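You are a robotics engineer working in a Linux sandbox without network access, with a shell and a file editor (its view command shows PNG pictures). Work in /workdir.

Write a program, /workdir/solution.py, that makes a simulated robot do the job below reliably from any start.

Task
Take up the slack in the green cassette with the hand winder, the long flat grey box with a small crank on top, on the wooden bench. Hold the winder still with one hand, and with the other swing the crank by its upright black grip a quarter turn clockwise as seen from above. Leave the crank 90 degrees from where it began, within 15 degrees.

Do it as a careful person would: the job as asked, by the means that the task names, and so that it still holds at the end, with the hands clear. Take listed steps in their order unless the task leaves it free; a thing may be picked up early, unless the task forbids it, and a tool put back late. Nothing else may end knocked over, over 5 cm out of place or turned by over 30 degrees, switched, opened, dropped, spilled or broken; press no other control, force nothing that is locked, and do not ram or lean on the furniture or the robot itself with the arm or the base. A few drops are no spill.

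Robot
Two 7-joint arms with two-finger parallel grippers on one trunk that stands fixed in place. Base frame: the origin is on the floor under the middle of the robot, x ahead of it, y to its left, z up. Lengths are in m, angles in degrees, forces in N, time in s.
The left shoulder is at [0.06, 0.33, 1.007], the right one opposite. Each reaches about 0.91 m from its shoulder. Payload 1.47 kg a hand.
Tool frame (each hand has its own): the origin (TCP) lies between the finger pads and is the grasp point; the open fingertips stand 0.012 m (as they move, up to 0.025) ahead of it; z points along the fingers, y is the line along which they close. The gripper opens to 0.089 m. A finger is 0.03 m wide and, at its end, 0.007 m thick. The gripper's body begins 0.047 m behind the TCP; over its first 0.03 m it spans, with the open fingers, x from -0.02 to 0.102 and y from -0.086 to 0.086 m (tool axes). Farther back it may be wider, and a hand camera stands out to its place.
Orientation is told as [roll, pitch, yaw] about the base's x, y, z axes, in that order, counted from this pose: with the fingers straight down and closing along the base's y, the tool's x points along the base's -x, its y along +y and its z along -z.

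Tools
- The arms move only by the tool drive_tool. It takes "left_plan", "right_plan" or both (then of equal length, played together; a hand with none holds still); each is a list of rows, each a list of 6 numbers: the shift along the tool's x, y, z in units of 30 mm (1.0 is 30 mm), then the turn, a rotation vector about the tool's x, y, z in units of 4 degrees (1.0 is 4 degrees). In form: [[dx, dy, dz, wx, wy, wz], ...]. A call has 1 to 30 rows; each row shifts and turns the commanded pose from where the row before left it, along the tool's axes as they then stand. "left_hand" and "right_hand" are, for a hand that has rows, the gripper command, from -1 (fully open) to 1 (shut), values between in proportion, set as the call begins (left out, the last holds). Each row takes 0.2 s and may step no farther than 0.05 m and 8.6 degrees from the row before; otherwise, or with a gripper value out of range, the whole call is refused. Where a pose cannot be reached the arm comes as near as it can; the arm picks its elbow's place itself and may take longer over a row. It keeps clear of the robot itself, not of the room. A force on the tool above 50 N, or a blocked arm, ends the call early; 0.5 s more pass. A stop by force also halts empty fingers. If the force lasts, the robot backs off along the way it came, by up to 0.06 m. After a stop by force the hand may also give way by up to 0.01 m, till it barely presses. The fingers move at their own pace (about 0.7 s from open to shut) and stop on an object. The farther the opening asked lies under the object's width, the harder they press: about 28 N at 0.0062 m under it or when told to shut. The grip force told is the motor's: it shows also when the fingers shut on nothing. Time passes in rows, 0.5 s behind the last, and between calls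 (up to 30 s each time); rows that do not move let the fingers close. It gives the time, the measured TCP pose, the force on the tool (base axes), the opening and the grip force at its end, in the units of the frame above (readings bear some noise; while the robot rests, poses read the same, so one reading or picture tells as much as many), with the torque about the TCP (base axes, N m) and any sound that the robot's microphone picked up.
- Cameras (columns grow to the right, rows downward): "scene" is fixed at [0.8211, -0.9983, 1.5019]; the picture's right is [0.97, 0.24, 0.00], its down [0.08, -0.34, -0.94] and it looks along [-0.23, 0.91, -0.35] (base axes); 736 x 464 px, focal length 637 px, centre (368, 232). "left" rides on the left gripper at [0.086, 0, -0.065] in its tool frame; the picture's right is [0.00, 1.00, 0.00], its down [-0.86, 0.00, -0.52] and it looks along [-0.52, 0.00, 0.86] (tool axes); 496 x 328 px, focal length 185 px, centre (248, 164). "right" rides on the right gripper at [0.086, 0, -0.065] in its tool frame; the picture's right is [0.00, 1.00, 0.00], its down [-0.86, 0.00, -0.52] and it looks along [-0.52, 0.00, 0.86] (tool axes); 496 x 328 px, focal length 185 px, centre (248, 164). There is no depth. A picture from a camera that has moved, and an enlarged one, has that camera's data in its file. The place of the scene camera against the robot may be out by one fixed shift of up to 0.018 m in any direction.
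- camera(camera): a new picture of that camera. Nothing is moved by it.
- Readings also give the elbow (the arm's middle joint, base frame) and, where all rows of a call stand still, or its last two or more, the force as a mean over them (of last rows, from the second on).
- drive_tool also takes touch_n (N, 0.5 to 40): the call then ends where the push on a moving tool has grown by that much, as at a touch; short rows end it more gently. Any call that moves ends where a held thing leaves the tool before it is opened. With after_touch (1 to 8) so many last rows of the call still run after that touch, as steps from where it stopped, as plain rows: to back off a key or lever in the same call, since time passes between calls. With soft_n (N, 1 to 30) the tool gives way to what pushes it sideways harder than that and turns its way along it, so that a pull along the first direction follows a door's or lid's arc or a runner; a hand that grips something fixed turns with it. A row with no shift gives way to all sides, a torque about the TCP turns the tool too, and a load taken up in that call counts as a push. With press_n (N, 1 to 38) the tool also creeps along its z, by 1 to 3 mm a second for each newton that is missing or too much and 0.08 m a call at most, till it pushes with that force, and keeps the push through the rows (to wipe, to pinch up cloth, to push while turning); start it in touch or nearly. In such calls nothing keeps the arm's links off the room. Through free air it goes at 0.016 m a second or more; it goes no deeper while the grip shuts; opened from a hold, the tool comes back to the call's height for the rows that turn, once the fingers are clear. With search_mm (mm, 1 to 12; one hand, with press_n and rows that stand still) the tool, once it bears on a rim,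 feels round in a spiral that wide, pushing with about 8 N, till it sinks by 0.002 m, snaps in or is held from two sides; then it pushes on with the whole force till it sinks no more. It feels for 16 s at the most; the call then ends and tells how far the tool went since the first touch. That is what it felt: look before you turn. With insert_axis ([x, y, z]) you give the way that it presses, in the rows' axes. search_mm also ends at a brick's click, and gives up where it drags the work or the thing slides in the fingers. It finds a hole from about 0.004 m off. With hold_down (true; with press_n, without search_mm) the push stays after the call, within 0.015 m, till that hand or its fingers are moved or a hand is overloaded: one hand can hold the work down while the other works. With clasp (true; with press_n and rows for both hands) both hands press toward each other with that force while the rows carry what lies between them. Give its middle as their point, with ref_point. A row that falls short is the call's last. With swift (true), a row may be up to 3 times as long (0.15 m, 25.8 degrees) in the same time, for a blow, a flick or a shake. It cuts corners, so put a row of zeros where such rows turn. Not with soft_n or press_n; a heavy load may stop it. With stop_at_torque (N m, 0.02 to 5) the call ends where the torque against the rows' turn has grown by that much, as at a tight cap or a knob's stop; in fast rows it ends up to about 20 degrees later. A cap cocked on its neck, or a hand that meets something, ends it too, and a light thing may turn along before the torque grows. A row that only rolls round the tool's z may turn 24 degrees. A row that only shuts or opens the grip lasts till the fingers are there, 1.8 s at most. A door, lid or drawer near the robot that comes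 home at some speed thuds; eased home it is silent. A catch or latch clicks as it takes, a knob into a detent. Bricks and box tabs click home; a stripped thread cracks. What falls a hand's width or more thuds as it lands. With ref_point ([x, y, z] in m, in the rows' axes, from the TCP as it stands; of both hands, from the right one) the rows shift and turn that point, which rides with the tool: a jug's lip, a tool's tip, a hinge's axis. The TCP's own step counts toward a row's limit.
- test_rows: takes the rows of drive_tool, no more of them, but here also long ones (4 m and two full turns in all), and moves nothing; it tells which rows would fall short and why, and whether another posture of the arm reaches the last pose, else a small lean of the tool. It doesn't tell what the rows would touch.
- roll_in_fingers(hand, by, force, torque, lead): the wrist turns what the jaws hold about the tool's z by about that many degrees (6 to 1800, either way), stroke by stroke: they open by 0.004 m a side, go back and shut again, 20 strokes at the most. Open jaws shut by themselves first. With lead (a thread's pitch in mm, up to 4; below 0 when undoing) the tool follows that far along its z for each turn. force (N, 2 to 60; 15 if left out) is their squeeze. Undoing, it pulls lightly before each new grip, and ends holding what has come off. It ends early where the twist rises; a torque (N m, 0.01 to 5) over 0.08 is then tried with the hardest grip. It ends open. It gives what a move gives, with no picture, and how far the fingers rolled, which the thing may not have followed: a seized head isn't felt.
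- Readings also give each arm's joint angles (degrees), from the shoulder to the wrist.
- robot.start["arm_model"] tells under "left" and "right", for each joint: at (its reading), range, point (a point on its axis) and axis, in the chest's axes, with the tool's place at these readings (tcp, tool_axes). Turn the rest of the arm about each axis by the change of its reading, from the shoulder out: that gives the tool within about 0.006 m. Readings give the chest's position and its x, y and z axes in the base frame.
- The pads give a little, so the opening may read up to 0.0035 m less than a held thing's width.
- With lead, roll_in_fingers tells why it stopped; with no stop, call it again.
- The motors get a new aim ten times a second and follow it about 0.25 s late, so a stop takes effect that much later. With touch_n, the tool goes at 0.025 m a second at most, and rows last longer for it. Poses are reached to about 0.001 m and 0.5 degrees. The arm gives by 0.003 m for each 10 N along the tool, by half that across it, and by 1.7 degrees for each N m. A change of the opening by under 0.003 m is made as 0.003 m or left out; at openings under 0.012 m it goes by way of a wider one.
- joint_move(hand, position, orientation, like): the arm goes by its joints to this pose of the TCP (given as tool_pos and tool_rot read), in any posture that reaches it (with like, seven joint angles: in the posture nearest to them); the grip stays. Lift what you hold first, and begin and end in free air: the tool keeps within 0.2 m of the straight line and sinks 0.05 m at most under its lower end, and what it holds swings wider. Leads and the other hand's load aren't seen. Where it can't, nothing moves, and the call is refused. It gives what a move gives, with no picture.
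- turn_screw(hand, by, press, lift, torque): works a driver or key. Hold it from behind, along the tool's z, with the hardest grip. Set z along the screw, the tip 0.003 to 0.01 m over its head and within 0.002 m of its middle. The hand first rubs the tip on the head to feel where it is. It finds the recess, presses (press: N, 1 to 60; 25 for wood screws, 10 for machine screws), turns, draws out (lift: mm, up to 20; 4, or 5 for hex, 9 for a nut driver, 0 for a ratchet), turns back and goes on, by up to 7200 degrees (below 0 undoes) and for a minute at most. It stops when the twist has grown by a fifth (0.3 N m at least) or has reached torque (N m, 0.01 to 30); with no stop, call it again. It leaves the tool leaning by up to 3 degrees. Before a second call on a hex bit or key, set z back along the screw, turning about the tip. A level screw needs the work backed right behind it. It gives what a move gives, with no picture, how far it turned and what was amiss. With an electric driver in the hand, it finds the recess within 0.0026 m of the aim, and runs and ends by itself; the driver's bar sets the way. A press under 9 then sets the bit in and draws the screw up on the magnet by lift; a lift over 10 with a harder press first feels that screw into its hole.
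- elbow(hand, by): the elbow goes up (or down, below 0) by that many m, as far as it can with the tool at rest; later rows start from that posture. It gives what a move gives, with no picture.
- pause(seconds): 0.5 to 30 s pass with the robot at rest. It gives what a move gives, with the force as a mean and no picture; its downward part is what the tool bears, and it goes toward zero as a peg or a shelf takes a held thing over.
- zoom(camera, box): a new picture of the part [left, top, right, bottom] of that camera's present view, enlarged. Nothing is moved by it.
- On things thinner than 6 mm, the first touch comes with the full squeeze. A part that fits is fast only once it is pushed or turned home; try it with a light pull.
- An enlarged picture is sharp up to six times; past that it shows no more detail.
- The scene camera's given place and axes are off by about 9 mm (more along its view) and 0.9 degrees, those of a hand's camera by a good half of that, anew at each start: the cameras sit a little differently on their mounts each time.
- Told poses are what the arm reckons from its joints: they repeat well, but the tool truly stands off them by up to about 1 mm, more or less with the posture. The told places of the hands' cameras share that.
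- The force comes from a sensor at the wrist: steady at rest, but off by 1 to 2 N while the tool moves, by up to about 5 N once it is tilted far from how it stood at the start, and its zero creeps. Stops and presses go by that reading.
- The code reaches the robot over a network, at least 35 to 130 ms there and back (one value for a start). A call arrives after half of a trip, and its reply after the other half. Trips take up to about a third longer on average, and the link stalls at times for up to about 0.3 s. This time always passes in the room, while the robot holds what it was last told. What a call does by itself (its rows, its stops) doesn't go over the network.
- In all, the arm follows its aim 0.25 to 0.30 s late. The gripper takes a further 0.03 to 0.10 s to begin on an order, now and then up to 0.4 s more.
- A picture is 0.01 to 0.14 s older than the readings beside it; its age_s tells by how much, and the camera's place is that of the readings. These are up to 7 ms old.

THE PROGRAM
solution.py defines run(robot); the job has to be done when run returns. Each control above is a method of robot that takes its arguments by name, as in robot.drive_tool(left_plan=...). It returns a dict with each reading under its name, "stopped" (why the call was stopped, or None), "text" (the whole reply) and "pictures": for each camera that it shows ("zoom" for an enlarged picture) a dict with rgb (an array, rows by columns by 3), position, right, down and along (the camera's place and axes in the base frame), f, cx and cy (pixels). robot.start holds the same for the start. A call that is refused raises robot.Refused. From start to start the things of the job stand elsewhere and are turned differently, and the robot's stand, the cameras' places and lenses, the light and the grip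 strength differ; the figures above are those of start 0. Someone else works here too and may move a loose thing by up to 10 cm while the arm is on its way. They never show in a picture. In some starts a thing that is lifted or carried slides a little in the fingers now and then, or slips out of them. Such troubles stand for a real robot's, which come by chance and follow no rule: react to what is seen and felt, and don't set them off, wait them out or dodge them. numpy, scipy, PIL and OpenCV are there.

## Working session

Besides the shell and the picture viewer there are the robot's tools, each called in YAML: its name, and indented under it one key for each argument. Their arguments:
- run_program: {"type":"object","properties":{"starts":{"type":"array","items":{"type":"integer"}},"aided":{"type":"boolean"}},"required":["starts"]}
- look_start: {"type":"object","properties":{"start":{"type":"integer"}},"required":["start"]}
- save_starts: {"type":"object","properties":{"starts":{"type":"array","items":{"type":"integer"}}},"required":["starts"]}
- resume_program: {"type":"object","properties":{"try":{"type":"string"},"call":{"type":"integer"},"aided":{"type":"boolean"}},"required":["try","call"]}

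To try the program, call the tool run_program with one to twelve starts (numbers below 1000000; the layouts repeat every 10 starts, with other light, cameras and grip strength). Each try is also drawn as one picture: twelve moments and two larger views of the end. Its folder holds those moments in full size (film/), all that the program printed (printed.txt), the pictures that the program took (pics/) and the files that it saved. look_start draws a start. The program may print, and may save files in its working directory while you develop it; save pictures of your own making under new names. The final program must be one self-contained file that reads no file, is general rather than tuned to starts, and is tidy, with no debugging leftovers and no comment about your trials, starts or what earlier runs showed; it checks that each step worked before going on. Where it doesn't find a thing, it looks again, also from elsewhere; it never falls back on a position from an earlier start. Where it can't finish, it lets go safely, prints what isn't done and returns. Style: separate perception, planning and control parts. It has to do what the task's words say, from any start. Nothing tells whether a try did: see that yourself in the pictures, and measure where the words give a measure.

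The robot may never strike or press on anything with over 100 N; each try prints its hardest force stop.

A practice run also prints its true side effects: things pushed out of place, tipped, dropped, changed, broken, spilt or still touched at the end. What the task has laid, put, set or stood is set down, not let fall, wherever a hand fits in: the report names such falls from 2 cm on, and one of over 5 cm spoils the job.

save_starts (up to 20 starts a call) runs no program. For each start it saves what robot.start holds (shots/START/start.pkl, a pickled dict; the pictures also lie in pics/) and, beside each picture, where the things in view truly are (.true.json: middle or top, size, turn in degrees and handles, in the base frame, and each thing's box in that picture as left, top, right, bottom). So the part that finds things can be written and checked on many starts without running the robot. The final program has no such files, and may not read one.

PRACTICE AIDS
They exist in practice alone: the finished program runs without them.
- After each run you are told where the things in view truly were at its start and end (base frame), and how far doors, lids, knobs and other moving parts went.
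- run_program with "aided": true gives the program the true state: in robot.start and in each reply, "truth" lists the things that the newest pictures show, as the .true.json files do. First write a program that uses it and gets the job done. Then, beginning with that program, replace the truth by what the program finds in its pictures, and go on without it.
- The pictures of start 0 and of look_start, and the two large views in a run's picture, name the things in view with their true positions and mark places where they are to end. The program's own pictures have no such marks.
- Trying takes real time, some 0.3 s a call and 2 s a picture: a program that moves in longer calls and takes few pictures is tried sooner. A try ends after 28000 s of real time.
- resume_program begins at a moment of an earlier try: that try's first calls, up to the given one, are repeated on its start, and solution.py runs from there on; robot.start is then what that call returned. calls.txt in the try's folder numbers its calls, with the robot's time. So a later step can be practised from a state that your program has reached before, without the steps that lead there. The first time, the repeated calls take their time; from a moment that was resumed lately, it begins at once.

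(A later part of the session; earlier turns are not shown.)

run_program:
  starts: [3]
  aided: true

```text
start 3: the program ran to its end; ended at 2 s after 6 calls; force stops 0; side effects: none; picture: runs/003_start3/film.png
truly, at the start (base frame, m): hand winder middle [0.782, 0.237, 0.87], turned -97.0 degrees; winder crank middle [0.769, 0.136, 0.908], turned to 0.0 degrees (shut 0.0, open 360.0)
truly, at the end (base frame, m): hand winder middle [0.782, 0.237, 0.87], turned -97.0 degrees; winder crank middle [0.769, 0.136, 0.908], turned to 0.0 degrees (shut 0.0, open 360.0); master cassette middle [0.73, -0.08, 0.856], turned -88.0 degrees; blank cassette middle [0.74, -0.21, 0.856], turned -88.0 degrees
truly, parts that move: winder crank turns from 0 (shut) to 360 (open) degrees: 0 at the start, 0 to 0 on the way, 0 at the end
der crank', 'centre': [0.769, 0.136, 0.908], 'handles': [[0.767, 0.12, 0.924]], 'moves': 'turns', 'axis': [0.0, 0.0, -1.0], 'pivot': [0.772, 0.158, 0.885], 'now': 0.0, 'shut_open': [0.0, 360.0]}], 'pictures': {}}
{'stopped': None, 'text': "time_s: 1.9\nleft_tool_pos: [0.3274, 0.2141, 1.1782]\nleft_tool_rot: [-0.1, -0.1, 0.0]\nleft_force: [0.1, 0.1, -0.1]\nleft_moment: [-0.02, 0.01, 0.0]\nleft_finger_gap: 0.0888\nleft_grasp_force: 0.0\nleft_joint angles: [53.7, -33.9, -18.1, 110.2, -10.1, 101.9, -143.6]\nleft_elbow: [0.0009, 0.438, 1.2781]\nright_tool_pos: [0.5343, -0.0757, 1.1861]\nright_tool_rot: [0.0, 0.0, 0.0]\nright_force: [-0.3, 0.1, 0.2]\nright_moment: [-0.02, -0.04, 0.0]\nright_finger_gap: 0.0888\nright_grasp_force: 0.1\nright_joint angles: [29.8, 21.5, -2.6, 51.8, 1.0, 106.7, -152.3]\nright_elbow: [0.197, -0.2539, 1.26]\nright joints allow a turn about the tool's z of: [340.0, -20.0]\nchest position: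 [-0.0001, -0.0, 1.0068]\nchest axes: [[1.0, 0.0, 0.0001], [0.0, 1.0, 0.0], [-0.0001, 0.0, 1.0]]", 'time_s': 1.9, 'left_tool_pos': [0.3274, 0.2141, 1.1782], 'left_tool_rot': [-0.1, -0.1, 0.0], 'left_force': [0.1, 0.1, -0.1], 'left_moment': [-0.02, 0.01, 0.0], 'left_finger_gap': 0.0888, 'left_grasp_force': 0.0, 'left_joint angles': [53.7, -33.9, -18.1, 110.2, -10.1, 101.9, -143.6], 'left_elbow': [0.0009, 0.438, 1.2781], 'right_tool_pos': [0.5343, -0.0757, 1.1861], 'right_tool_rot': [0.0, 0.0, 0.0], 'right_force': [-0.3, 0.1, 0.2], 'right_moment': [-0.02, -0.04, 0.0], 'right_finger_gap': 0.0888, 'right_grasp_force': 0.1, 'right_joint angles': [29.8, 21.5, -2.6, 51.8, 1.0, 106.7, -152.3], 'right_elbow': [0.197, -0.2539, 1.26], "right joints allow a turn about the tool's z of": [340.0, -20.0], 'chest position': [-0.0001, -0.0, 1.0068], 'chest axes': [[1.0, 0.0, 0.0001], [0.0, 1.0, 0.0], [-0.0001, 0.0, 1.0]], 'truth': [{'name': 'hand winder', 'centre': [0.782, 0.237, 0.87], 'size': [0.26, 0.11, 0.041], 'yaw': -97.0, 'tilt': 0, 'foot_top_z': [0.85, 0.891]}, {'name': 'winder crank', 'centre': [0.769, 0.136, 0.908], 'handles': [[0.767, 0.12, 0.924]], 'moves': 'turns', 'axis': [0.0, 0.0, -1.0], 'pivot': [0.772, 0.158, 0.885], 'now': 0.0, 'shut_open': [0.0, 360.0]}, {'name': 'master cassette', 'centre': [0.73, -0.08, 0.856], 'size': [0.1, 0.064, 0.012], 'yaw': -88.0, 'tilt': 0, 'foot_top_z': [0.85, 0.862]}, {'name': 'blank cassette', 'centre': [0.74, -0.21, 0.856], 'size': [0.1, 0.064, 0.012], 'yaw': -88.0, 'tilt': 0, 'foot_top_z': [0.85, 0.862]}]} dict_keys([])
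```

```bash
cd /workdir; ls -R runs/003_start3; cat runs/003_start3/printed.txt | cut -c1-1500; cat runs/003_start3/calls.txt; cat runs/003_start3/pics/*zoom*.json
```

```text
runs/003_start3:
calls.txt
film
film.png
pics
printed.txt
solution.py
z.pkl

runs/003_start3/film:
00_0s.png
01_0s.png
02_0s.png
03_0s.png
04_0s.png
05_0s.png
06_2s.png
07_2s.png
08_2s.png
09_2s.png
10_2s.png
11_2s.png

runs/003_start3/pics:
000_left.json
000_left.png
000_right.json
000_right.png
000_scene.json
000_scene.png
001_zoom.json
001_zoom.png
002_zoom.json
002_zoom.png
003_zoom.json
003_zoom.png
004_zoom.json
004_zoom.png
3.05 times; it has an f, cx and cy of its own
4.00 times; it has an f, cx and cy of its own
4.00 times; it has an f, cx and cy of its own
{'stopped': None, 'text': 'right hand would fall short: row 1, 2 (row 1: the arm is stretched; short by 0.016 m and 0.0 degrees; no clear posture reaches the last pose from here)', 'right hand would fall short': 'row 1, 2 (row 1: the arm is stretched; short by 0.016 m and 0.0 degrees; no clear posture reaches the last pose from here)', 'truth': [{'name': 'hand winder', 'centre': [0.782, 0.237, 0.87], 'size': [0.26, 0.11, 0.041], 'yaw': -97.0, 'tilt': 0, 'foot_top_z': [0.85, 0.891]}, {'name': 'winder crank', 'centre': [0.769, 0.136, 0.908], 'handles': [[0.767, 0.12, 0.924]], 'moves': 'turns', 'axis': [0.0, 0.0, -1.0], 'pivot': [0.772, 0.158, 0.885], 'now': 0.0, 'shut_open': [0.0, 360.0]}], 'pictures': {}}
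{'stopped': None, 'text': "time_s: 1.9\nleft_tool_pos: [0.3274, 0.2141, 1.1782]\nleft_tool_rot: [-0.1, -0.1, 0.0]\nleft_force: [0.1, 0.1, -0.1]\nleft_moment: [-0.02, 0.01, 0.0]\nleft_finger_gap: 0.0888\nleft_grasp_force: 0.0\nleft_joint angles: [53.7, -33.9, -18.1, 110.2, -10.1, 101.9, -143.6]\nleft_elbow: [0.0009, 0.438, 1.2781]\nright_tool_pos: [0.5343, -0.0757, 1.1861]\nright_tool_rot: [0.0, 0.0, 0.0]\nright_force: [-0.3, 0.1, 0.2]\nright_moment: [-0.02, -0.04, 0.0]\nright_finger_gap: 0.0888\nright_grasp_force: 0.1\nright_joint angles: [29.8, 21.5, -2.6, 51.8, 1.0, 106.7, -152.3]\nright_elbow: [0.197, -0.2539, 1.26]\nright joints allow a turn about the tool's z of: [340.0, -20.0]\nchest position: [-0.0001, -0.0, 1.0068]\nchest axes: [[1.0, 0.0, 0.0001], [0.0, 1.0, 0.0], [-0.0001, 0.0, 1.0]]", 'time_s': 1.9, 'left_tool_pos': [0.3274, 0.2141, 1.1782], 'left_tool_rot': [-0.1, -0.1, 0.0], 'left_force': [0.1, 0.1, -0.1], 'left_moment': [-0.02, 0.01, 0.0], 'left_finger_gap': 0.0888, 'left_grasp_force': 0.0, 'left_joint angles': [53.7, -33.9, -18.1, 110.2, -10.1, 101.9, -143.6], 'left_elbow': [0.0009, 0.438, 1.2781], 'right_tool_pos': [0.5343, -0.0757, 1.1861], 'right_tool_rot': [0.0, 0.0, 0.0], 'right_force': [-0.3, 0.1, 0.2], 'right_moment': [-0.02, -0.04, 0.0], 'right_finger_gap': 0.0888, 'right_grasp_force': 0.1, 'right_joint angles': [29.8, 21.5, -2.6, 51.8, 1.0, 106.7, -152.3], 'right_elbow': [0.197, -0.2539, 1.26], "right joints allow a turn about the tool's z of": [340.0,
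1 0.1 s zoom
2 0.1 s zoom
3 0.2 s zoom
4 0.2 s zoom
5 0.3 s test_rows
6 1.9 s drive_tool
{"position": [1.106, -0.4601, 1.2433], "right": [0.7651, 0.6439, 0.0], "down": [0.1278, -0.1519, -0.9801], "along": [-0.6311, 0.7499, -0.1985], "f": 1945.8, "cx": -117.4, "cy": -244.2, "age_s": 0.068}{"position": [0.2414, 0.2146, 1.2421], "right": [-0.0007, 1.0, -0.0022], "down": [0.8553, 0.0017, 0.5182], "along": [0.5182, -0.0015, -0.8553], "f": 741.6, "cx": 220.0, "cy": -168.0, "age_s": 0.036}{"position": [0.2985, -0.0755, 1.2502], "right": [-0.0004, 1.0, -0.0007], "down": [0.8557, 0.0008, 0.5174], "along": [0.5174, -0.0004, -0.8557], "f": 741.6, "cx": -152.0, "cy": -116.0, "age_s": 0.047}{"position": [1.106, -0.4601, 1.2433], "right": [0.7651, 0.6439, 0.0], "down": [0.1278, -0.1519, -0.9801], "along": [-0.6311, 0.7499, -0.1985], "f": 3909.5, "cx": -306.7, "cy": -813.7, "age_s": 0.104}
```

View /workdir/runs/003_start3/film.png

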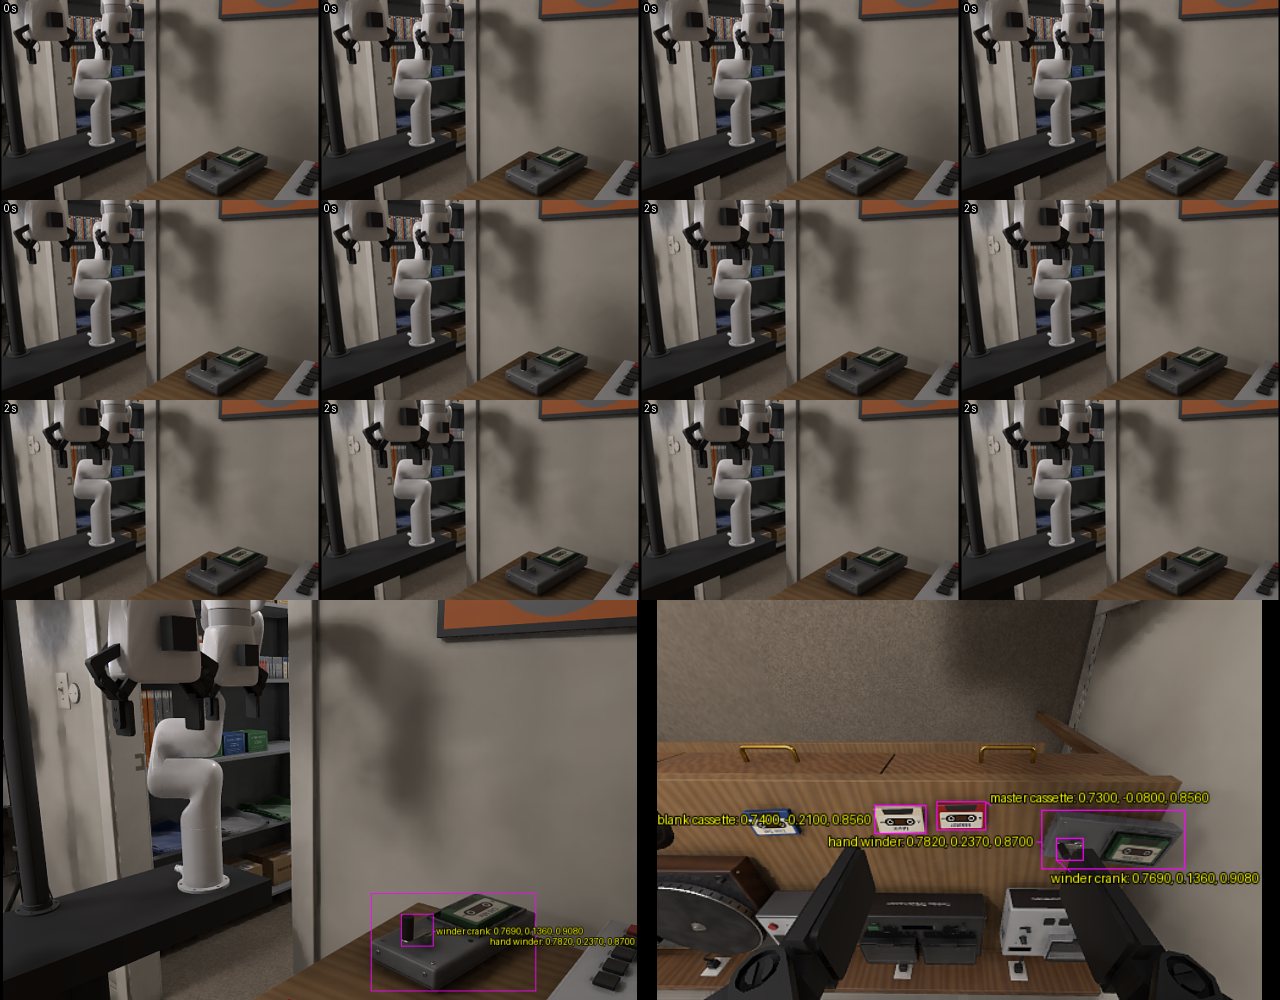

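View /workdir/runs/003_start3/pics/001_zoom.png

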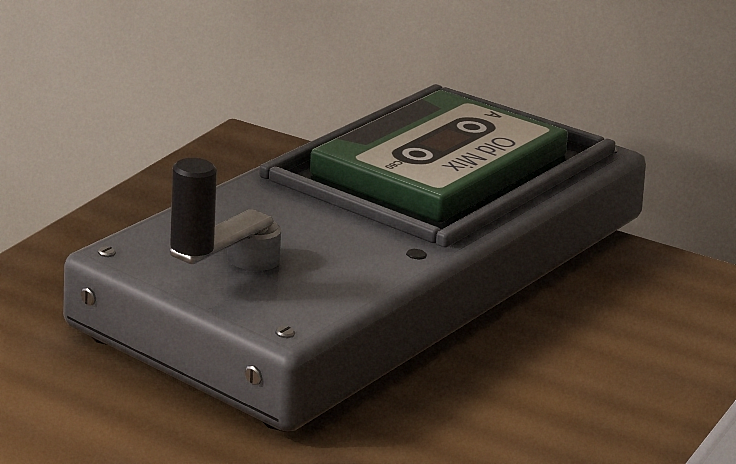

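View /workdir/runs/003_start3/pics/002_zoom.png

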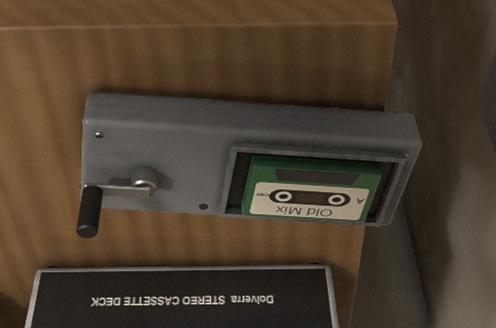

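View /workdir/runs/003_start3/pics/004_zoom.png

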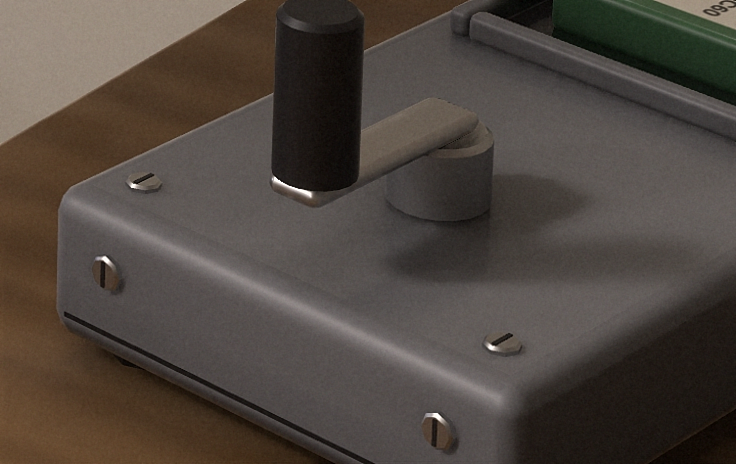

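```bash
mkdir -p /workdir/dev; cd /workdir/dev; cat > util.py <<'EOF'
import numpy as np, cv2, json, pickle
from PIL import Image
def load(i): return pickle.load(open(f'/workdir/shots/{i}/start.pkl','rb'))
def truth(i):
    T={}
    for c in ['scene','left','right']:
        for t in json.load(open(f'/workdir/shots/{i}/pics/000_{c}.true.json'))['things']: T.setdefault(t['name'],t)
    return T
def loadpic(path):
    c=json.load(open(path.replace('.png','.json')))
    c={k:(np.array(v) if isinstance(v,list) else v) for k,v in c.items()}
    c['rgb']=np.array(Image.open(path).convert('RGB')); return c
def proj(c,p):
    d=np.asarray(p,float)-c['position']; z=d@c['along']
    return np.stack([c['cx']+c['f']*(d@c['right'])/z, c['cy']+c['f']*(d@c['down'])/z],-1)
def ray(c,u):
    u=np.asarray(u,float)
    d=c['along']+c['right']*((u[...,0:1]-c['cx'])/c['f'])+c['down']*((u[...,1:2]-c['cy'])/c['f'])
    return d
def hit(c,u,z):
    d=ray(c,u); return c['position']+d*((z-c['position'][2])/d[...,2:3])
def rect(c,z,org,yaw,xr,yr,res):
    xs=np.arange(xr[0],xr[1],res); ys=np.arange(yr[1],yr[0],-res)
    X,Y=np.meshgrid(xs,ys); ca,sa=np.cos(yaw),np.sin(yaw)
    P=np.stack([org[0]+ca*X-sa*Y,org[1]+sa*X+ca*Y,np.full_like(X,z)],-1)
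    u=proj(c,P).astype(np.float32)-0.5
    bad=((P-c['position'])@c['along'])<0.01; u[bad]=-10
    return cv2.remap(c['rgb'],u[...,0],u[...,1],cv2.INTER_CUBIC)
def grid(im,xr,yr,res,step):
    im=im.copy()
    for x in np.arange(np.ceil(xr[0]/step)*step,xr[1],step):
        u=int(round((x-xr[0])/res)); 
        im[::4,min(u,im.shape[1]-1)]=(0,255,255); cv2.putText(im,f'{x:.2f}',(u+2,10),0,0.35,(255,255,0))
    for y in np.arange(np.ceil(yr[0]/step)*step,yr[1],step):
        v=int(round((yr[1]-y)/res)); im[min(v,im.shape[0]-1),::4]=(0,255,255); cv2.putText(im,f'{y:.2f}',(0,v-2),0,0.35,(255,255,0))
    return im
def save(p,im): Image.fromarray(np.asarray(im).astype(np.uint8)).save(p)
def montage(ims,n):
    h=max(i.shape[0] for i in ims); w=max(i.shape[1] for i in ims)
    M=np.zeros((h*((len(ims)+n-1)//n),w*n,3),np.uint8)
    for k,im in enumerate(ims):
        if im.ndim==2: im=np.dstack([im]*3)
        M[h*(k//n):h*(k//n)+im.shape[0],w*(k%n):w*(k%n)+im.shape[1]]=im
    return M
EOF
python3 -c "
from util import *
ims=[]
xr=(-0.7,0.7);yr=(0,1.4)
for i,cam,z in ((3,'left',0.85),(3,'left',0.0),(4,'right',0.85),(4,'left',0.0),(6,'right',0.85),(6,'left',0.0)):
    c=load(i)['pictures'][cam]
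    ims.append(grid(rect(c,z,(0,0),-np.pi/2,xr,yr,0.002),xr,yr,0.002,0.1))
save('/tmp/a.png',montage(ims,2))
"
```

```text
(no output)
```

View /tmp/a.png

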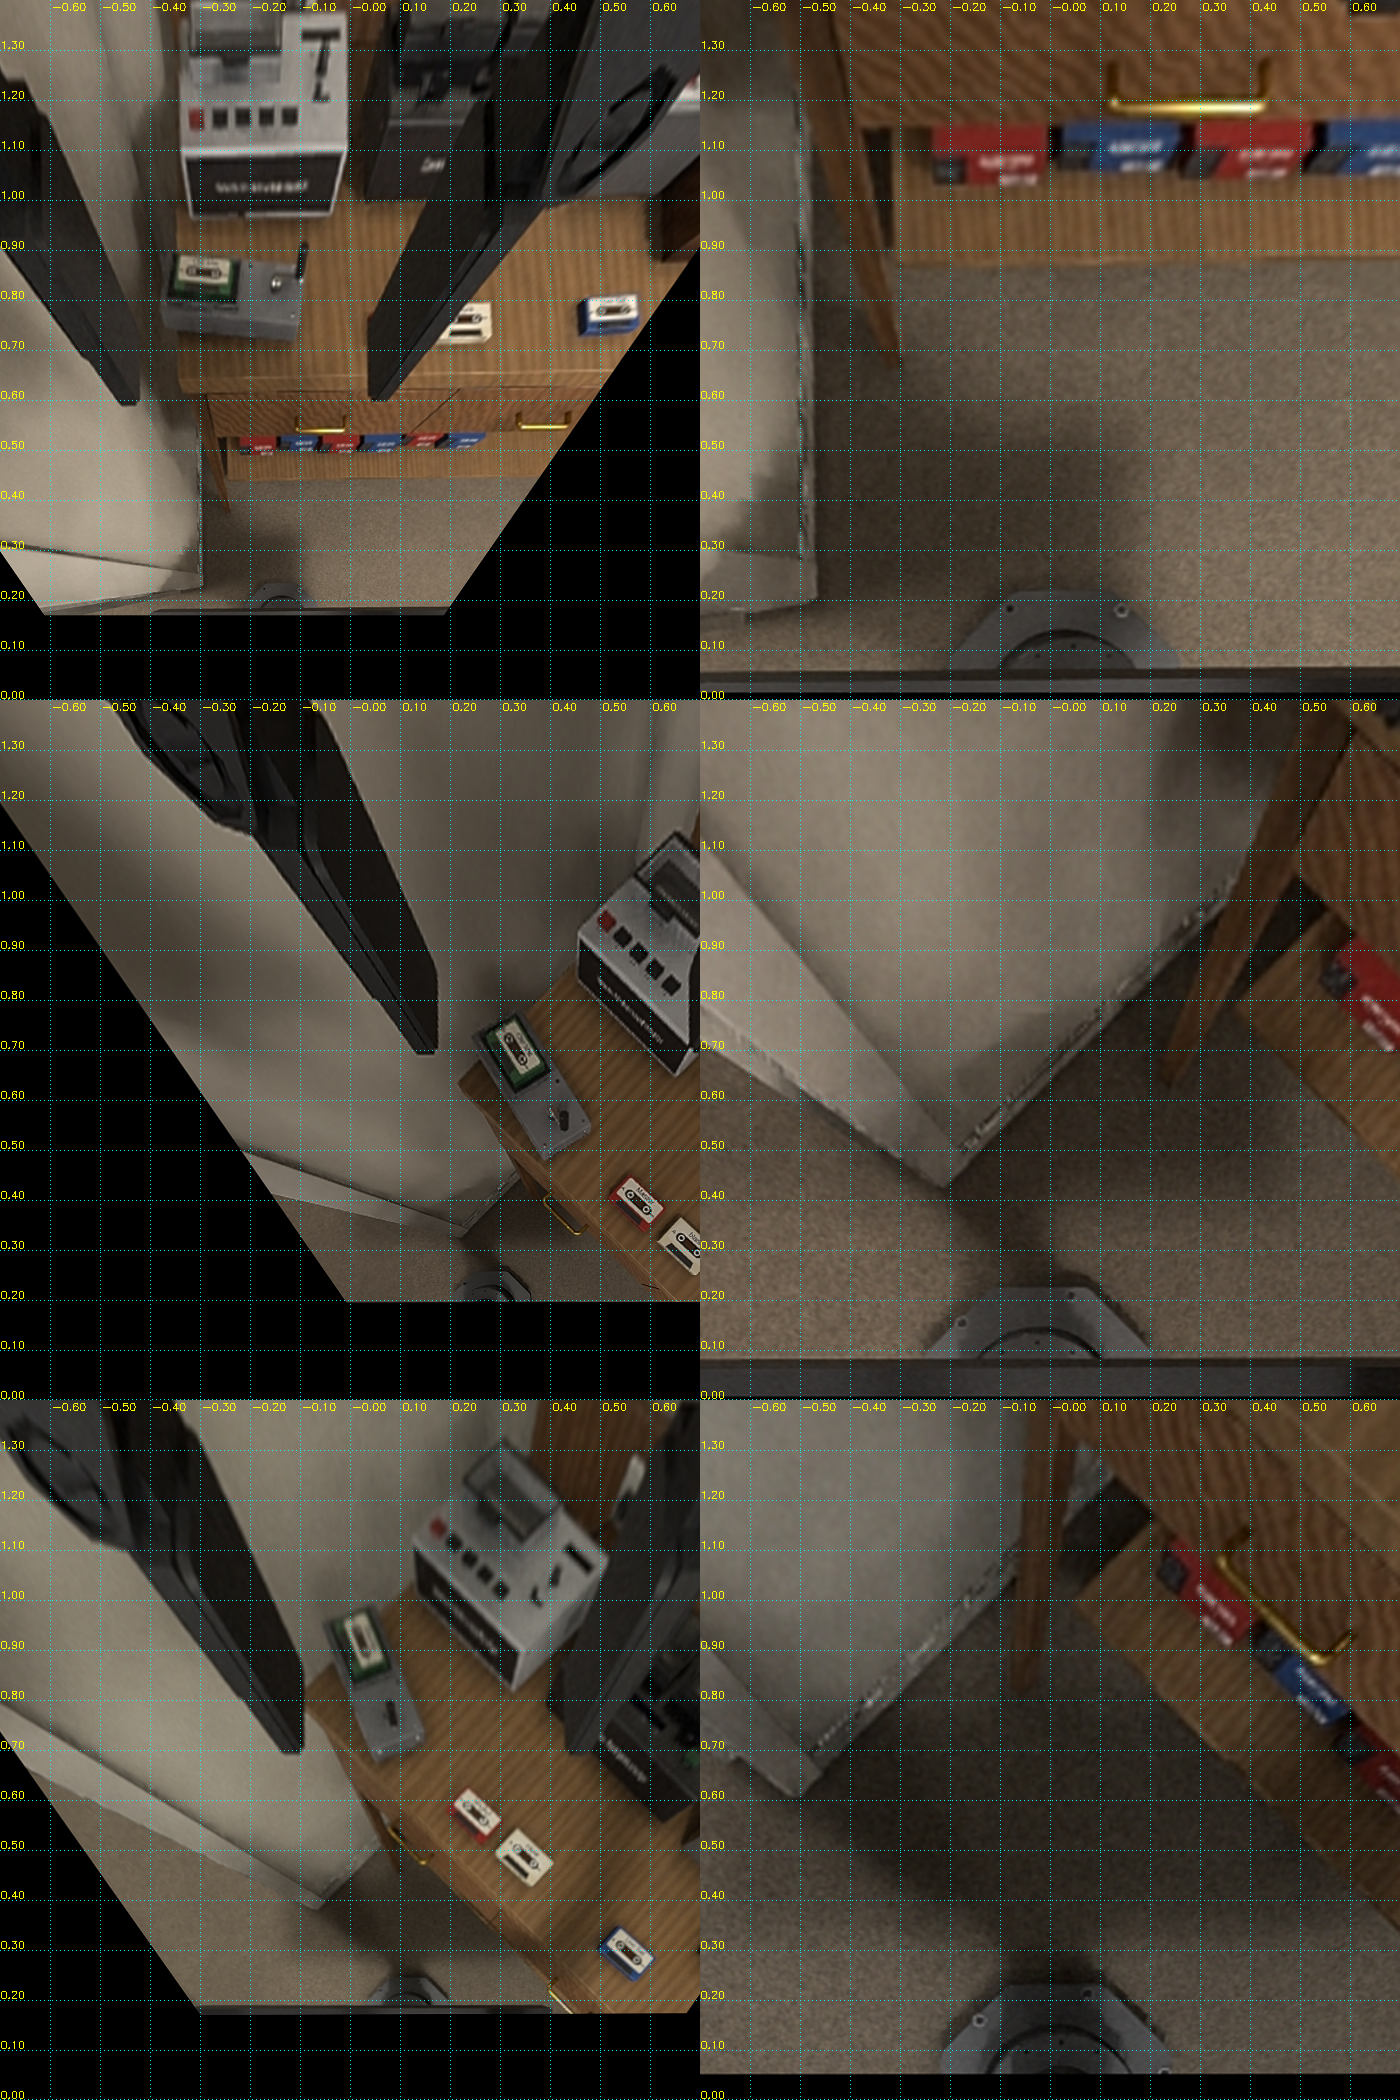

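```bash
cd /workdir/dev; cat > kin.py <<'EOF'
import numpy as np
from scipy.spatial.transform import Rotation as Rot
DOWN=np.diag([-1.,1.,-1.])
def rpy_to_R(rpy): return Rot.from_euler('xyz',rpy,degrees=True).as_matrix()@DOWN
def R_to_rpy(R): return Rot.from_matrix(R@DOWN).as_euler('xyz',degrees=True)
def aim(heading,tilt,roll=0.0):
    """tool z leans by tilt from straight down toward heading; roll 0 = camera on top"""
    return Rot.from_euler('ZYZ',np.stack(np.broadcast_arrays(heading,180-np.asarray(tilt,float),180+np.asarray(roll,float)),-1),degrees=True).as_matrix()
class Arm:
    def __init__(s,start,hand):
        m=start['arm_model'][hand]; C=np.array(start['chest axes']).T; c=np.array(start['chest position'])
        s.q0=np.radians(m['at']); s.lim=np.radians(m['range'])
        s.pt=np.array(m['point'])@C.T+c; a=np.array(m['axis'])@C.T; s.ax=a/np.linalg.norm(a,axis=1)[:,None]
        s.tcp=np.array(m['tcp'])@C.T+c; s.R0=Rot.from_matrix(C@np.array(m['tool_axes']).T).as_matrix()
        s.K=np.array([np.cross(np.eye(3),a) for a in s.ax]); s.K2=s.K@s.K
    def fk(s,q):
        q=np.atleast_2d(q); n=len(q); R=np.tile(np.eye(3),(n,1,1)); t=np.zeros((n,3)); P=[];A=[];Rs=[];ts=[]
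        for j in range(7):
            p=R@s.pt[j]+t; P.append(p); A.append(R@s.ax[j]); d=(q[:,j]-s.q0[j])[:,None,None]
            R=R@(np.eye(3)+np.sin(d)*s.K[j]+(1-np.cos(d))*s.K2[j]); t=p-R@s.pt[j]; Rs.append(R); ts.append(t)
        return R@s.tcp+t,R@s.R0,np.stack(P,1),np.stack(A,1)
    def ik(s,pos,R,seed,pref,wt=np.array([0.02,0.02,1,0.02,0.3,0.02,0.0]),iters=60):
        pos=np.atleast_2d(pos); n=len(pos); R=np.broadcast_to(R,(n,3,3)); q=np.array(np.broadcast_to(seed,(n,7)))
        for it in range(iters):
            p,Rc,P,A=s.fk(q)
            e=np.concatenate([pos-p,0.25*Rot.from_matrix(R@Rc.transpose(0,2,1)).as_rotvec()],1)
            J=np.concatenate([np.cross(A,p[:,None]-P),0.25*A],2).transpose(0,2,1)
            k=(0.03*0.85**it)**2*wt
            H=J.transpose(0,2,1)@J+np.eye(7)*(1e-5+0.02*(e**2).sum(1))[:,None,None]+np.diag(k)
            dq=np.linalg.solve(H,((J*e[:,:,None]).sum(1)+k*(pref-q))[...,None])[...,0]
            dq/=np.maximum(1,np.abs(dq).max(1)/0.4)[:,None]
            lo=s.lim[:,0].copy(); lo[3]=np.radians(26)
            q=np.clip(q+dq,lo,s.lim[:,1])
        return q,np.linalg.norm(e,axis=1)
EOF
python3 -c "
from util import *; from kin import *
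np.set_printoptions(precision=4,suppress=True,linewidth=150)
s=load(3)
print(aim(0,0),aim(0,90), aim(30,60), aim(0,90,90))
for h in ('left','right'):
    a=Arm(s,h)
    p,R,P,A=a.fk(a.q0); print(p,s[h+'_tool_pos']); 
    for q4 in (18,20,22,23,24,26,30,35,40,45,50):
        q=a.q0.copy(); q[3]=np.radians(q4); P=a.fk(q)[2][0]; print(q4,round(np.linalg.norm(P[4]-P[1]),4),end=' | ')
    p,R,P,A=a.fk(np.zeros(7)); print(); print(p,R,P,A)
a=Arm(s,'right')
print(a.fk(np.radians([29.8, 21.5, -2.6, 51.8, 1.0, 106.7, -152.3]))[:2])
for i in range(10):
    T=truth(i); g=np.array(T['winder crank']['handles'][0]); g[2]=0.935
    hd=np.degrees(np.arctan2(g[1]+.33,g[0]-.06))
    ts=np.arange(0,90,5.); seed=np.radians([hd,50,0,50,0,40,0])
    q,e=a.ik(np.tile(g,(len(ts),1)),aim(hd,ts),seed,seed)
    ok=(e<1e-3)&(q[:,3]>np.radians(38))
    print(i,round(hd),ts[ok], np.degrees(q[ok][:1]).round())
"
```

```text
[[ 1.  0.  0.]
 [ 0. -1.  0.]
 [ 0.  0. -1.]] [[-0. -0.  1.]
 [ 0. -1.  0.]
 [ 1.  0.  0.]] [[ 0.433  0.5    0.75 ]
 [ 0.25  -0.866  0.433]
 [ 0.866  0.    -0.5  ]] [[ 0.  0.  1.]
 [-1. -0.  0.]
 [ 0. -1.  0.]]
[[0.3277 0.2141 1.1778]] [0.3276, 0.2141, 1.1782]
18 0.6482 | 20 0.6486 | 22 0.6488 | 23 0.6488 | 24 0.6488 | 26 0.6486 | 30 0.6476 | 35 0.6452 | 40 0.6417 | 45 0.6369 | 50 0.6309 | 
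[[-0.0409  0.3301  1.889 ]] [[[-1.      0.0002  0.0001]
  [-0.0002 -1.      0.0001]
  [ 0.0001  0.0001  1.    ]]] [[[ 0.06    0.33    1.0068]
  [ 0.06    0.33    1.0068]
  [ 0.0601  0.33    1.2998]
  [ 0.1125  0.33    1.2998]
  [ 0.0351  0.33    1.6423]
  [ 0.0351  0.33    1.6423]
  [-0.0409  0.33    1.7392]]] [[[ 0.      0.     -1.    ]
  [-0.0001  1.      0.    ]
  [-0.0001 -0.     -1.    ]
  [-0.0001  1.     -0.    ]
  [-0.0001  0.     -1.    ]
  [-0.0001  1.     -0.    ]
  [-0.0001 -0.0001 -1.    ]]]
[[ 0.3842 -0.075   1.1857]] [0.3843, -0.0748, 1.186]
18 0.6482 | 20 0.6486 | 22 0.6487 | 23 0.6488 | 24 0.6487 | 26 0.6485 | 30 0.6475 | 35 0.6452 | 40 0.6416 | 45 0.6368 | 50 0.6309 | 
[[-0.0409 -0.3299  1.8891]] [[[-1.      0.      0.0002]
  [-0.     -1.      0.    ]
  [ 0.0002  0.      1.    ]]] [[[ 0.06   -0.33    1.0068]
  [ 0.06   -0.33    1.0068]
  [ 0.06   -0.33    1.2998]
  [ 0.1126 -0.33    1.2998]
  [ 0.0351 -0.33    1.6422]
  [ 0.0351 -0.33    1.6422]
  [-0.0409 -0.33    1.7393]]] [[[ 0.      0.      1.    ]
  [ 0.      1.      0.    ]
  [ 0.0001  0.      1.    ]
  [ 0.0001  1.     -0.    ]
  [ 0.0001  0.0001  1.    ]
  [-0.      1.     -0.0001]
  [ 0.0002  0.      1.    ]]]
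(array([[ 0.5342, -0.076 ,  1.186 ]]), array([[[-1.    ,  0.0006,  0.0001],
        [ 0.0006,  1.    ,  0.0001],
        [-0.0001,  0.0001, -1.    ]]]))
0 37 [10. 15. 20. 25. 30. 35. 40. 45. 50. 55. 60. 65. 70. 75. 80. 85.] [[37. 47.  0. 56.  0. 67. -0.]]
1 23 [55. 60. 65. 70. 75. 80.] [[23. 68.  0. 43.  0. 14. -0.]]
2 25 [ 5. 10. 15. 20. 25. 30. 35. 40. 45. 50. 55. 60. 65. 70. 75. 80. 85.] [[25. 52.  0. 46.  0. 77. -0.]]
3 32 [35. 40. 45. 50. 55. 60. 65. 70. 75. 80. 85.] [[32. 62.  0. 42.  0. 41. -0.]]
4 -13 [ 0.  5. 10. 15. 20. 25. 30. 35. 40. 45. 50. 55. 60. 65. 70. 75. 80.] [[-13.   0.   0. 122.  -0.  58.  -0.]]
5 14 [30. 35. 40. 45. 50. 55. 60. 65. 70. 75. 80. 85.] [[14. 55.  0. 51.  0. 44. -0.]]
6 20 [ 0.  5. 10. 15. 20. 25. 30. 35. 40. 45. 50. 55. 60. 65. 70. 75. 80. 85.] [[20. 49.  0. 51.  0. 81. -0.]]
7 30 [15. 20. 25. 30. 35. 40. 45. 50. 55. 60. 65. 70. 75. 80. 85.] [[30. 50.  0. 53.  0. 62. -0.]]
8 33 [40. 45. 50. 55. 60. 65. 70. 75. 80. 85.] [[33. 59.  0. 50.  0. 31. -0.]]
9 27 [40. 45. 50. 55. 60. 65. 70. 75. 80. 85.] [[27. 62.  0. 44.  0. 34. -0.]]
```

```bash
cd /workdir/dev; cat > ctl.py <<'EOF'
import numpy as np, pickle
from kin import *
np.set_printoptions(precision=4,suppress=True,linewidth=170)
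def proj(c,p):
    d=np.asarray(p)-c['position']; z=d@c['along']
    return np.array([c['cx']+c['f']*(d@c['right'])/z, c['cy']+c['f']*(d@c['down'])/z])
class Ctl:
    def __init__(s,robot):
        s.r=robot; s.now=robot.start; s.arm={h:Arm(robot.start,h) for h in ('left','right')} if 'arm_model' in robot.start else None
    def pose(s,h): return np.array(s.now[h+'_tool_pos']),rpy_to_R(s.now[h+'_tool_rot'])
    def q(s,h): return np.radians(s.now[h+'_joint angles'])
    def log(s,tag,h):
        n=s.now; print(tag,n['time_s'],h,n[h+'_tool_pos'],n[h+'_tool_rot'],'F',n[h+'_force'],'M',n[h+'_moment'],'gap',n[h+'_finger_gap'],n[h+'_grasp_force'],'q',n[h+'_joint angles'],'stop',n['stopped'])
        extra=[l for l in n['text'].split('\n') if not l.startswith(('time_s','left_','right_','chest','left joints','right joints'))]
        if extra: print('    ',extra)
    def jm(s,h,p,R,like=None):
        kw={} if like is None else dict(like=[float(x) for x in np.degrees(like)])
        s.now=s.r.joint_move(hand=h,position=[float(x) for x in p],orientation=[float(x) for x in R_to_rpy(R)],**kw); s.log('jm',h)
    def rows(s,h,poses):
        p,R=s.pose(h); out=[]
        for p2,R2 in poses:
            out.append([float(x) for x in np.r_[R.T@(p2-p)/0.03,np.degrees(Rot.from_matrix(R.T@R2).as_rotvec())/4]]); p,R=p2,R2
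        return out
    def line(s,h,p2,R2=None,step=0.03,turn=6):
        p,R=s.pose(h); R2=R if R2 is None else R2; rv=Rot.from_matrix(R.T@R2).as_rotvec()
        n=int(max(1,np.ceil(np.linalg.norm(p2-p)/step),np.ceil(np.degrees(np.linalg.norm(rv))/turn)))
        return s.rows(h,[(p+(p2-p)*k/n,R@Rot.from_rotvec(rv*k/n).as_matrix()) for k in range(1,n+1)])
    def drive(s,h,rows,grip=None,**kw):
        kw[h+'_plan']=rows
        if grip is not None: kw[h+'_hand']=grip
        s.now=s.r.drive_tool(**kw); s.log('drive',h)
    def go(s,h,p,R=None,grip=None,step=0.03,**kw): s.drive(h,s.line(h,np.array(p),R,step),grip,**kw)
    def zoom(s,cam,p,half):
        c=s.r.camera(camera=cam)['pictures'][cam]; u=proj(c,p)
        H,W=c['rgb'].shape[:2]; hv=half*H/W
        x=np.clip(u[0],half,W-half); y=np.clip(u[1],hv,H-hv)
        return s.r.zoom(camera=cam,box=[int(x-half),int(y-hv),int(x+half),int(y+hv)])
EOF
cd ..; cat > solution.py <<'EOF'
import sys; sys.path.insert(0,'/workdir/dev')
from ctl import *
def run(robot):
    c=Ctl(robot); T={t['name']:t for t in robot.start['truth']}
    w=np.array(T['hand winder']['centre']); w[2]=0.885
    a=c.arm['right']; seed=np.radians([25,30,0,70,0,70,0])
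    def jm(p,R):
        q,e=a.ik(p,R,seed,seed); print(np.degrees(q),e); c.jm('right',p,R,q[0])
    jm([0.62,0.02,1.05],aim(25,25))
    c.zoom('right',w,120)
    p,R=c.pose('right')
    for d in (0.12,0.14,0.15,0.16,0.17,0.18,0.2,0.25):
        p2=p+d*np.array([np.cos(0.55),np.sin(0.55),0])
        q,e=a.ik(p2,R,seed,seed); print(d,np.degrees(q),e, robot.test_rows(right_plan=c.rows('right',[(p2,R)]))['text'])
    c.go('right',[0.65,0.05,0.97],aim(25,25))
    c.zoom('right',w,160)
    c.zoom('right',w+[0,0.05,0],90)
    c.zoom('right',w-[0,0.08,0],90)
    c.zoom('scene',c.pose('right')[0]+[0,0,0.07],130)
    c.go('right',[0.56,-0.03,0.93],aim(25,65))
    c.zoom('right',w,110)
    c.zoom('scene',c.pose('right')[0]+[-0.07,0,0.03],160)
    c.go('right',[0.56,-0.03,0.97],aim(25,65,90),grip=1)
    c.zoom('scene',c.pose('right')[0]+[-0.07,0,0.03],160)
    c.zoom('right',w,160)
EOF
```

```text
(no output)
```

run_program:
  starts: [12]
  aided: true

```text
start 12: the program ran to its end; ended at 14 s after 30 calls; force stops 0; side effects: none; picture: runs/004_start12/film.png
truly, at the start (base frame, m): hand winder middle [0.717, 0.089, 0.87], turned -97.0 degrees; winder crank middle [0.705, -0.012, 0.908], turned to 0.0 degrees (shut 0.0, open 360.0)
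truly, at the end (base frame, m): hand winder middle [0.717, 0.089, 0.87], turned -97.0 degrees; winder crank middle [0.705, -0.012, 0.908], turned to 0.0 degrees (shut 0.0, open 360.0); master cassette middle [0.73, -0.13, 0.856], turned -88.0 degrees; old mix cassette middle [0.723, 0.139, 0.891], turned -97.0 degrees; blank cassette middle [0.74, -0.26, 0.856], turned -88.0 degrees; tape bench first drawer middle [0.826, -0.025, 0.728], slid to 0.0 (shut 0.0, open 0.36)
truly, parts that move: winder crank turns from 0 (shut) to 360 (open) degrees: 0 at the start, 0 to 0 on the way, 0 at the end; tape bench first drawer slides from 0 (shut) to 360 (open) mm: 0 at the start, 0 to 0 on the way, 0 at the end; deck play button slides from 0 (shut) to 3 (open) mm: -0 at the start, -0 to -0 on the way, -0 at the end; deck record button slides from 0 (shut) to 3 (open) mm: -0 at the start, -0 to -0 on the way, -0 at the end
e
0.12 [[33.1634 63.8283 -2.7124 26.     -0.6682 77.5924  7.5584]] [0.0212] every row is in reach
0.14 [[33.431  59.6978 -3.3261 26.     -0.1268 77.0287  7.5057]] [0.233] right hand would fall short: row 1 (row 1: the arm is stretched; short by 0.023 m and 0.0 degrees; no clear posture reaches the last pose from here; it does with the tool turned by [26.0, -11.0, 9.0] degrees about the base axes)
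0.15 [[33.37   60.6461 -3.3125 26.     -0.1139 76.6171  7.5014]] [0.2423] right hand would fall short: row 1 (row 1: the arm is stretched; short by 0.033 m and 0.0 degrees; no clear posture reaches the last pose from here; it does with the tool turned by [26.0, -11.0, 9.0] degrees about the base axes)
0.16 [[33.3123 61.5373 -3.2961 26.     -0.1067 76.0377  7.4975]] [0.2498] right hand would fall short: row 1 (row 1: the arm is stretched; short by 0.043 m and 0.0 degrees; no clear posture reaches the last pose from here; it does with the tool turned by [13.0, -27.0, 0.0] degrees about the base axes)
0.17 [[33.2572 62.3917 -3.2793 26.     -0.1021 75.3516  7.4938]] [0.2564] right hand would fall short: row 1 (row 1: the arm is stretched; short by 0.053 m and 0.0 degrees; no clear posture reaches the last pose from here; it does with the tool turned by [13.0, -27.0, 0.0] degrees about the base axes)
0.18 [[33.204  63.2202 -3.2627 26.     -0.0988 74.5894  7.4902]] [0.2622] right hand would fall short: row 1 (row 1: the arm is stretched; short by 0.063 m and 0.0 degrees; no clear posture reaches the last pose from here)
0.2 [[33.1022 64.823  -3.2313 26.     -0.094  72.9033  7.4826]] [0.2726] right hand would fall short: row 1 (row 1: the arm is stretched; short by 0.083 m and 0.0 degrees; no clear posture reaches the last pose from here)
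0.25 [[32.8655 68.658  -3.1655 26.     -0.0834 68.129   7.4632]] [0.2943] right hand would fall short: row 1 (row 1: the arm is stretched; short by 0.133 m and 0.0 degrees; no clear posture reaches the last pose from here)
drive 6.3 right [0.6492, 0.0493, 0.9698] [0.0, 24.8, -155.0] F [-0.1, -0.1, 0.4] M [-0.01, 0.02, 0.02] gap 0.0889 0.0 q [33.4, 28.6, 0.2, 86.7, -5.8, 40.3, 12.2] stop None
drive 9.3 right [0.5596, -0.0297, 0.9302] [0.0, 64.9, -154.9] F [0.0, -0.1, 0.2] M [-0.04, 0.03, 0.05] gap 0.0889 0.0 q [88.0, 34.8, -62.8, 142.0, -11.8, -46.0, 38.0] stop None
drive 13.6 right [0.5611, -0.0301, 0.9702] [-65.0, -0.2, 114.7] F [0.0, 0.1, 0.4] M [-0.03, 0.05, 0.03] gap 0.0 18.7 q [71.9, 15.3, -39.0, 142.6, 6.5, -38.6, 97.7] stop None
```

```bash
cd /workdir; head -5 runs/004_start12/printed.txt; ls runs/004_start12/pics/*.png; cd dev; python3 -c "
from util import *; import glob
fs=sorted(glob.glob('../runs/004_start12/pics/*zoom.png'))
save('/tmp/a.png',montage([loadpic(f)['rgb'] for f in fs],2))"
```

```text
[[33.2566 17.4645 -0.4018 89.9571 -4.3207 47.8601 10.092 ]] [0.]
jm 3.7 right [0.6209, 0.0199, 1.0499] [-0.1, 25.1, -155.1] F [0.3, -0.3, 0.5] M [0.01, 0.06, 0.05] gap 0.0889 0.1 q [32.6, 17.5, 0.3, 89.9, -4.5, 47.8, 10.2] stop None
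0.12 [[33.1634 63.8283 -2.7124 26.     -0.6682 77.5924  7.5584]] [0.0212] every row is in reach
0.14 [[33.431  59.6978 -3.3261 26.     -0.1268 77.0287  7.5057]] [0.233] right hand would fall short: row 1 (row 1: the arm is stretched; short by 0.023 m and 0.0 degrees; no clear posture reaches the last pose from here; it does with the tool turned by [26.0, -11.0, 9.0] degrees about the base axes)
0.15 [[33.37   60.6461 -3.3125 26.     -0.1139 76.6171  7.5014]] [0.2423] right hand would fall short: row 1 (row 1: the arm is stretched; short by 0.033 m and 0.0 degrees; no clear posture reaches the last pose from here; it does with the tool turned by [26.0, -11.0, 9.0] degrees about the base axes)
runs/004_start12/pics/000_left.png
runs/004_start12/pics/000_right.png
runs/004_start12/pics/000_scene.png
runs/004_start12/pics/002_right.png
runs/004_start12/pics/003_zoom.png
runs/004_start12/pics/014_right.png
runs/004_start12/pics/015_zoom.png
runs/004_start12/pics/016_right.png
runs/004_start12/pics/017_zoom.png
runs/004_start12/pics/018_right.png
runs/004_start12/pics/019_zoom.png
runs/004_start12/pics/020_scene.png
runs/004_start12/pics/021_zoom.png
runs/004_start12/pics/023_right.png
runs/004_start12/pics/024_zoom.png
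runs/004_start12/pics/025_scene.png
runs/004_start12/pics/026_zoom.png
runs/004_start12/pics/028_scene.png
runs/004_start12/pics/029_zoom.png
runs/004_start12/pics/030_right.png
runs/004_start12/pics/031_zoom.png
```

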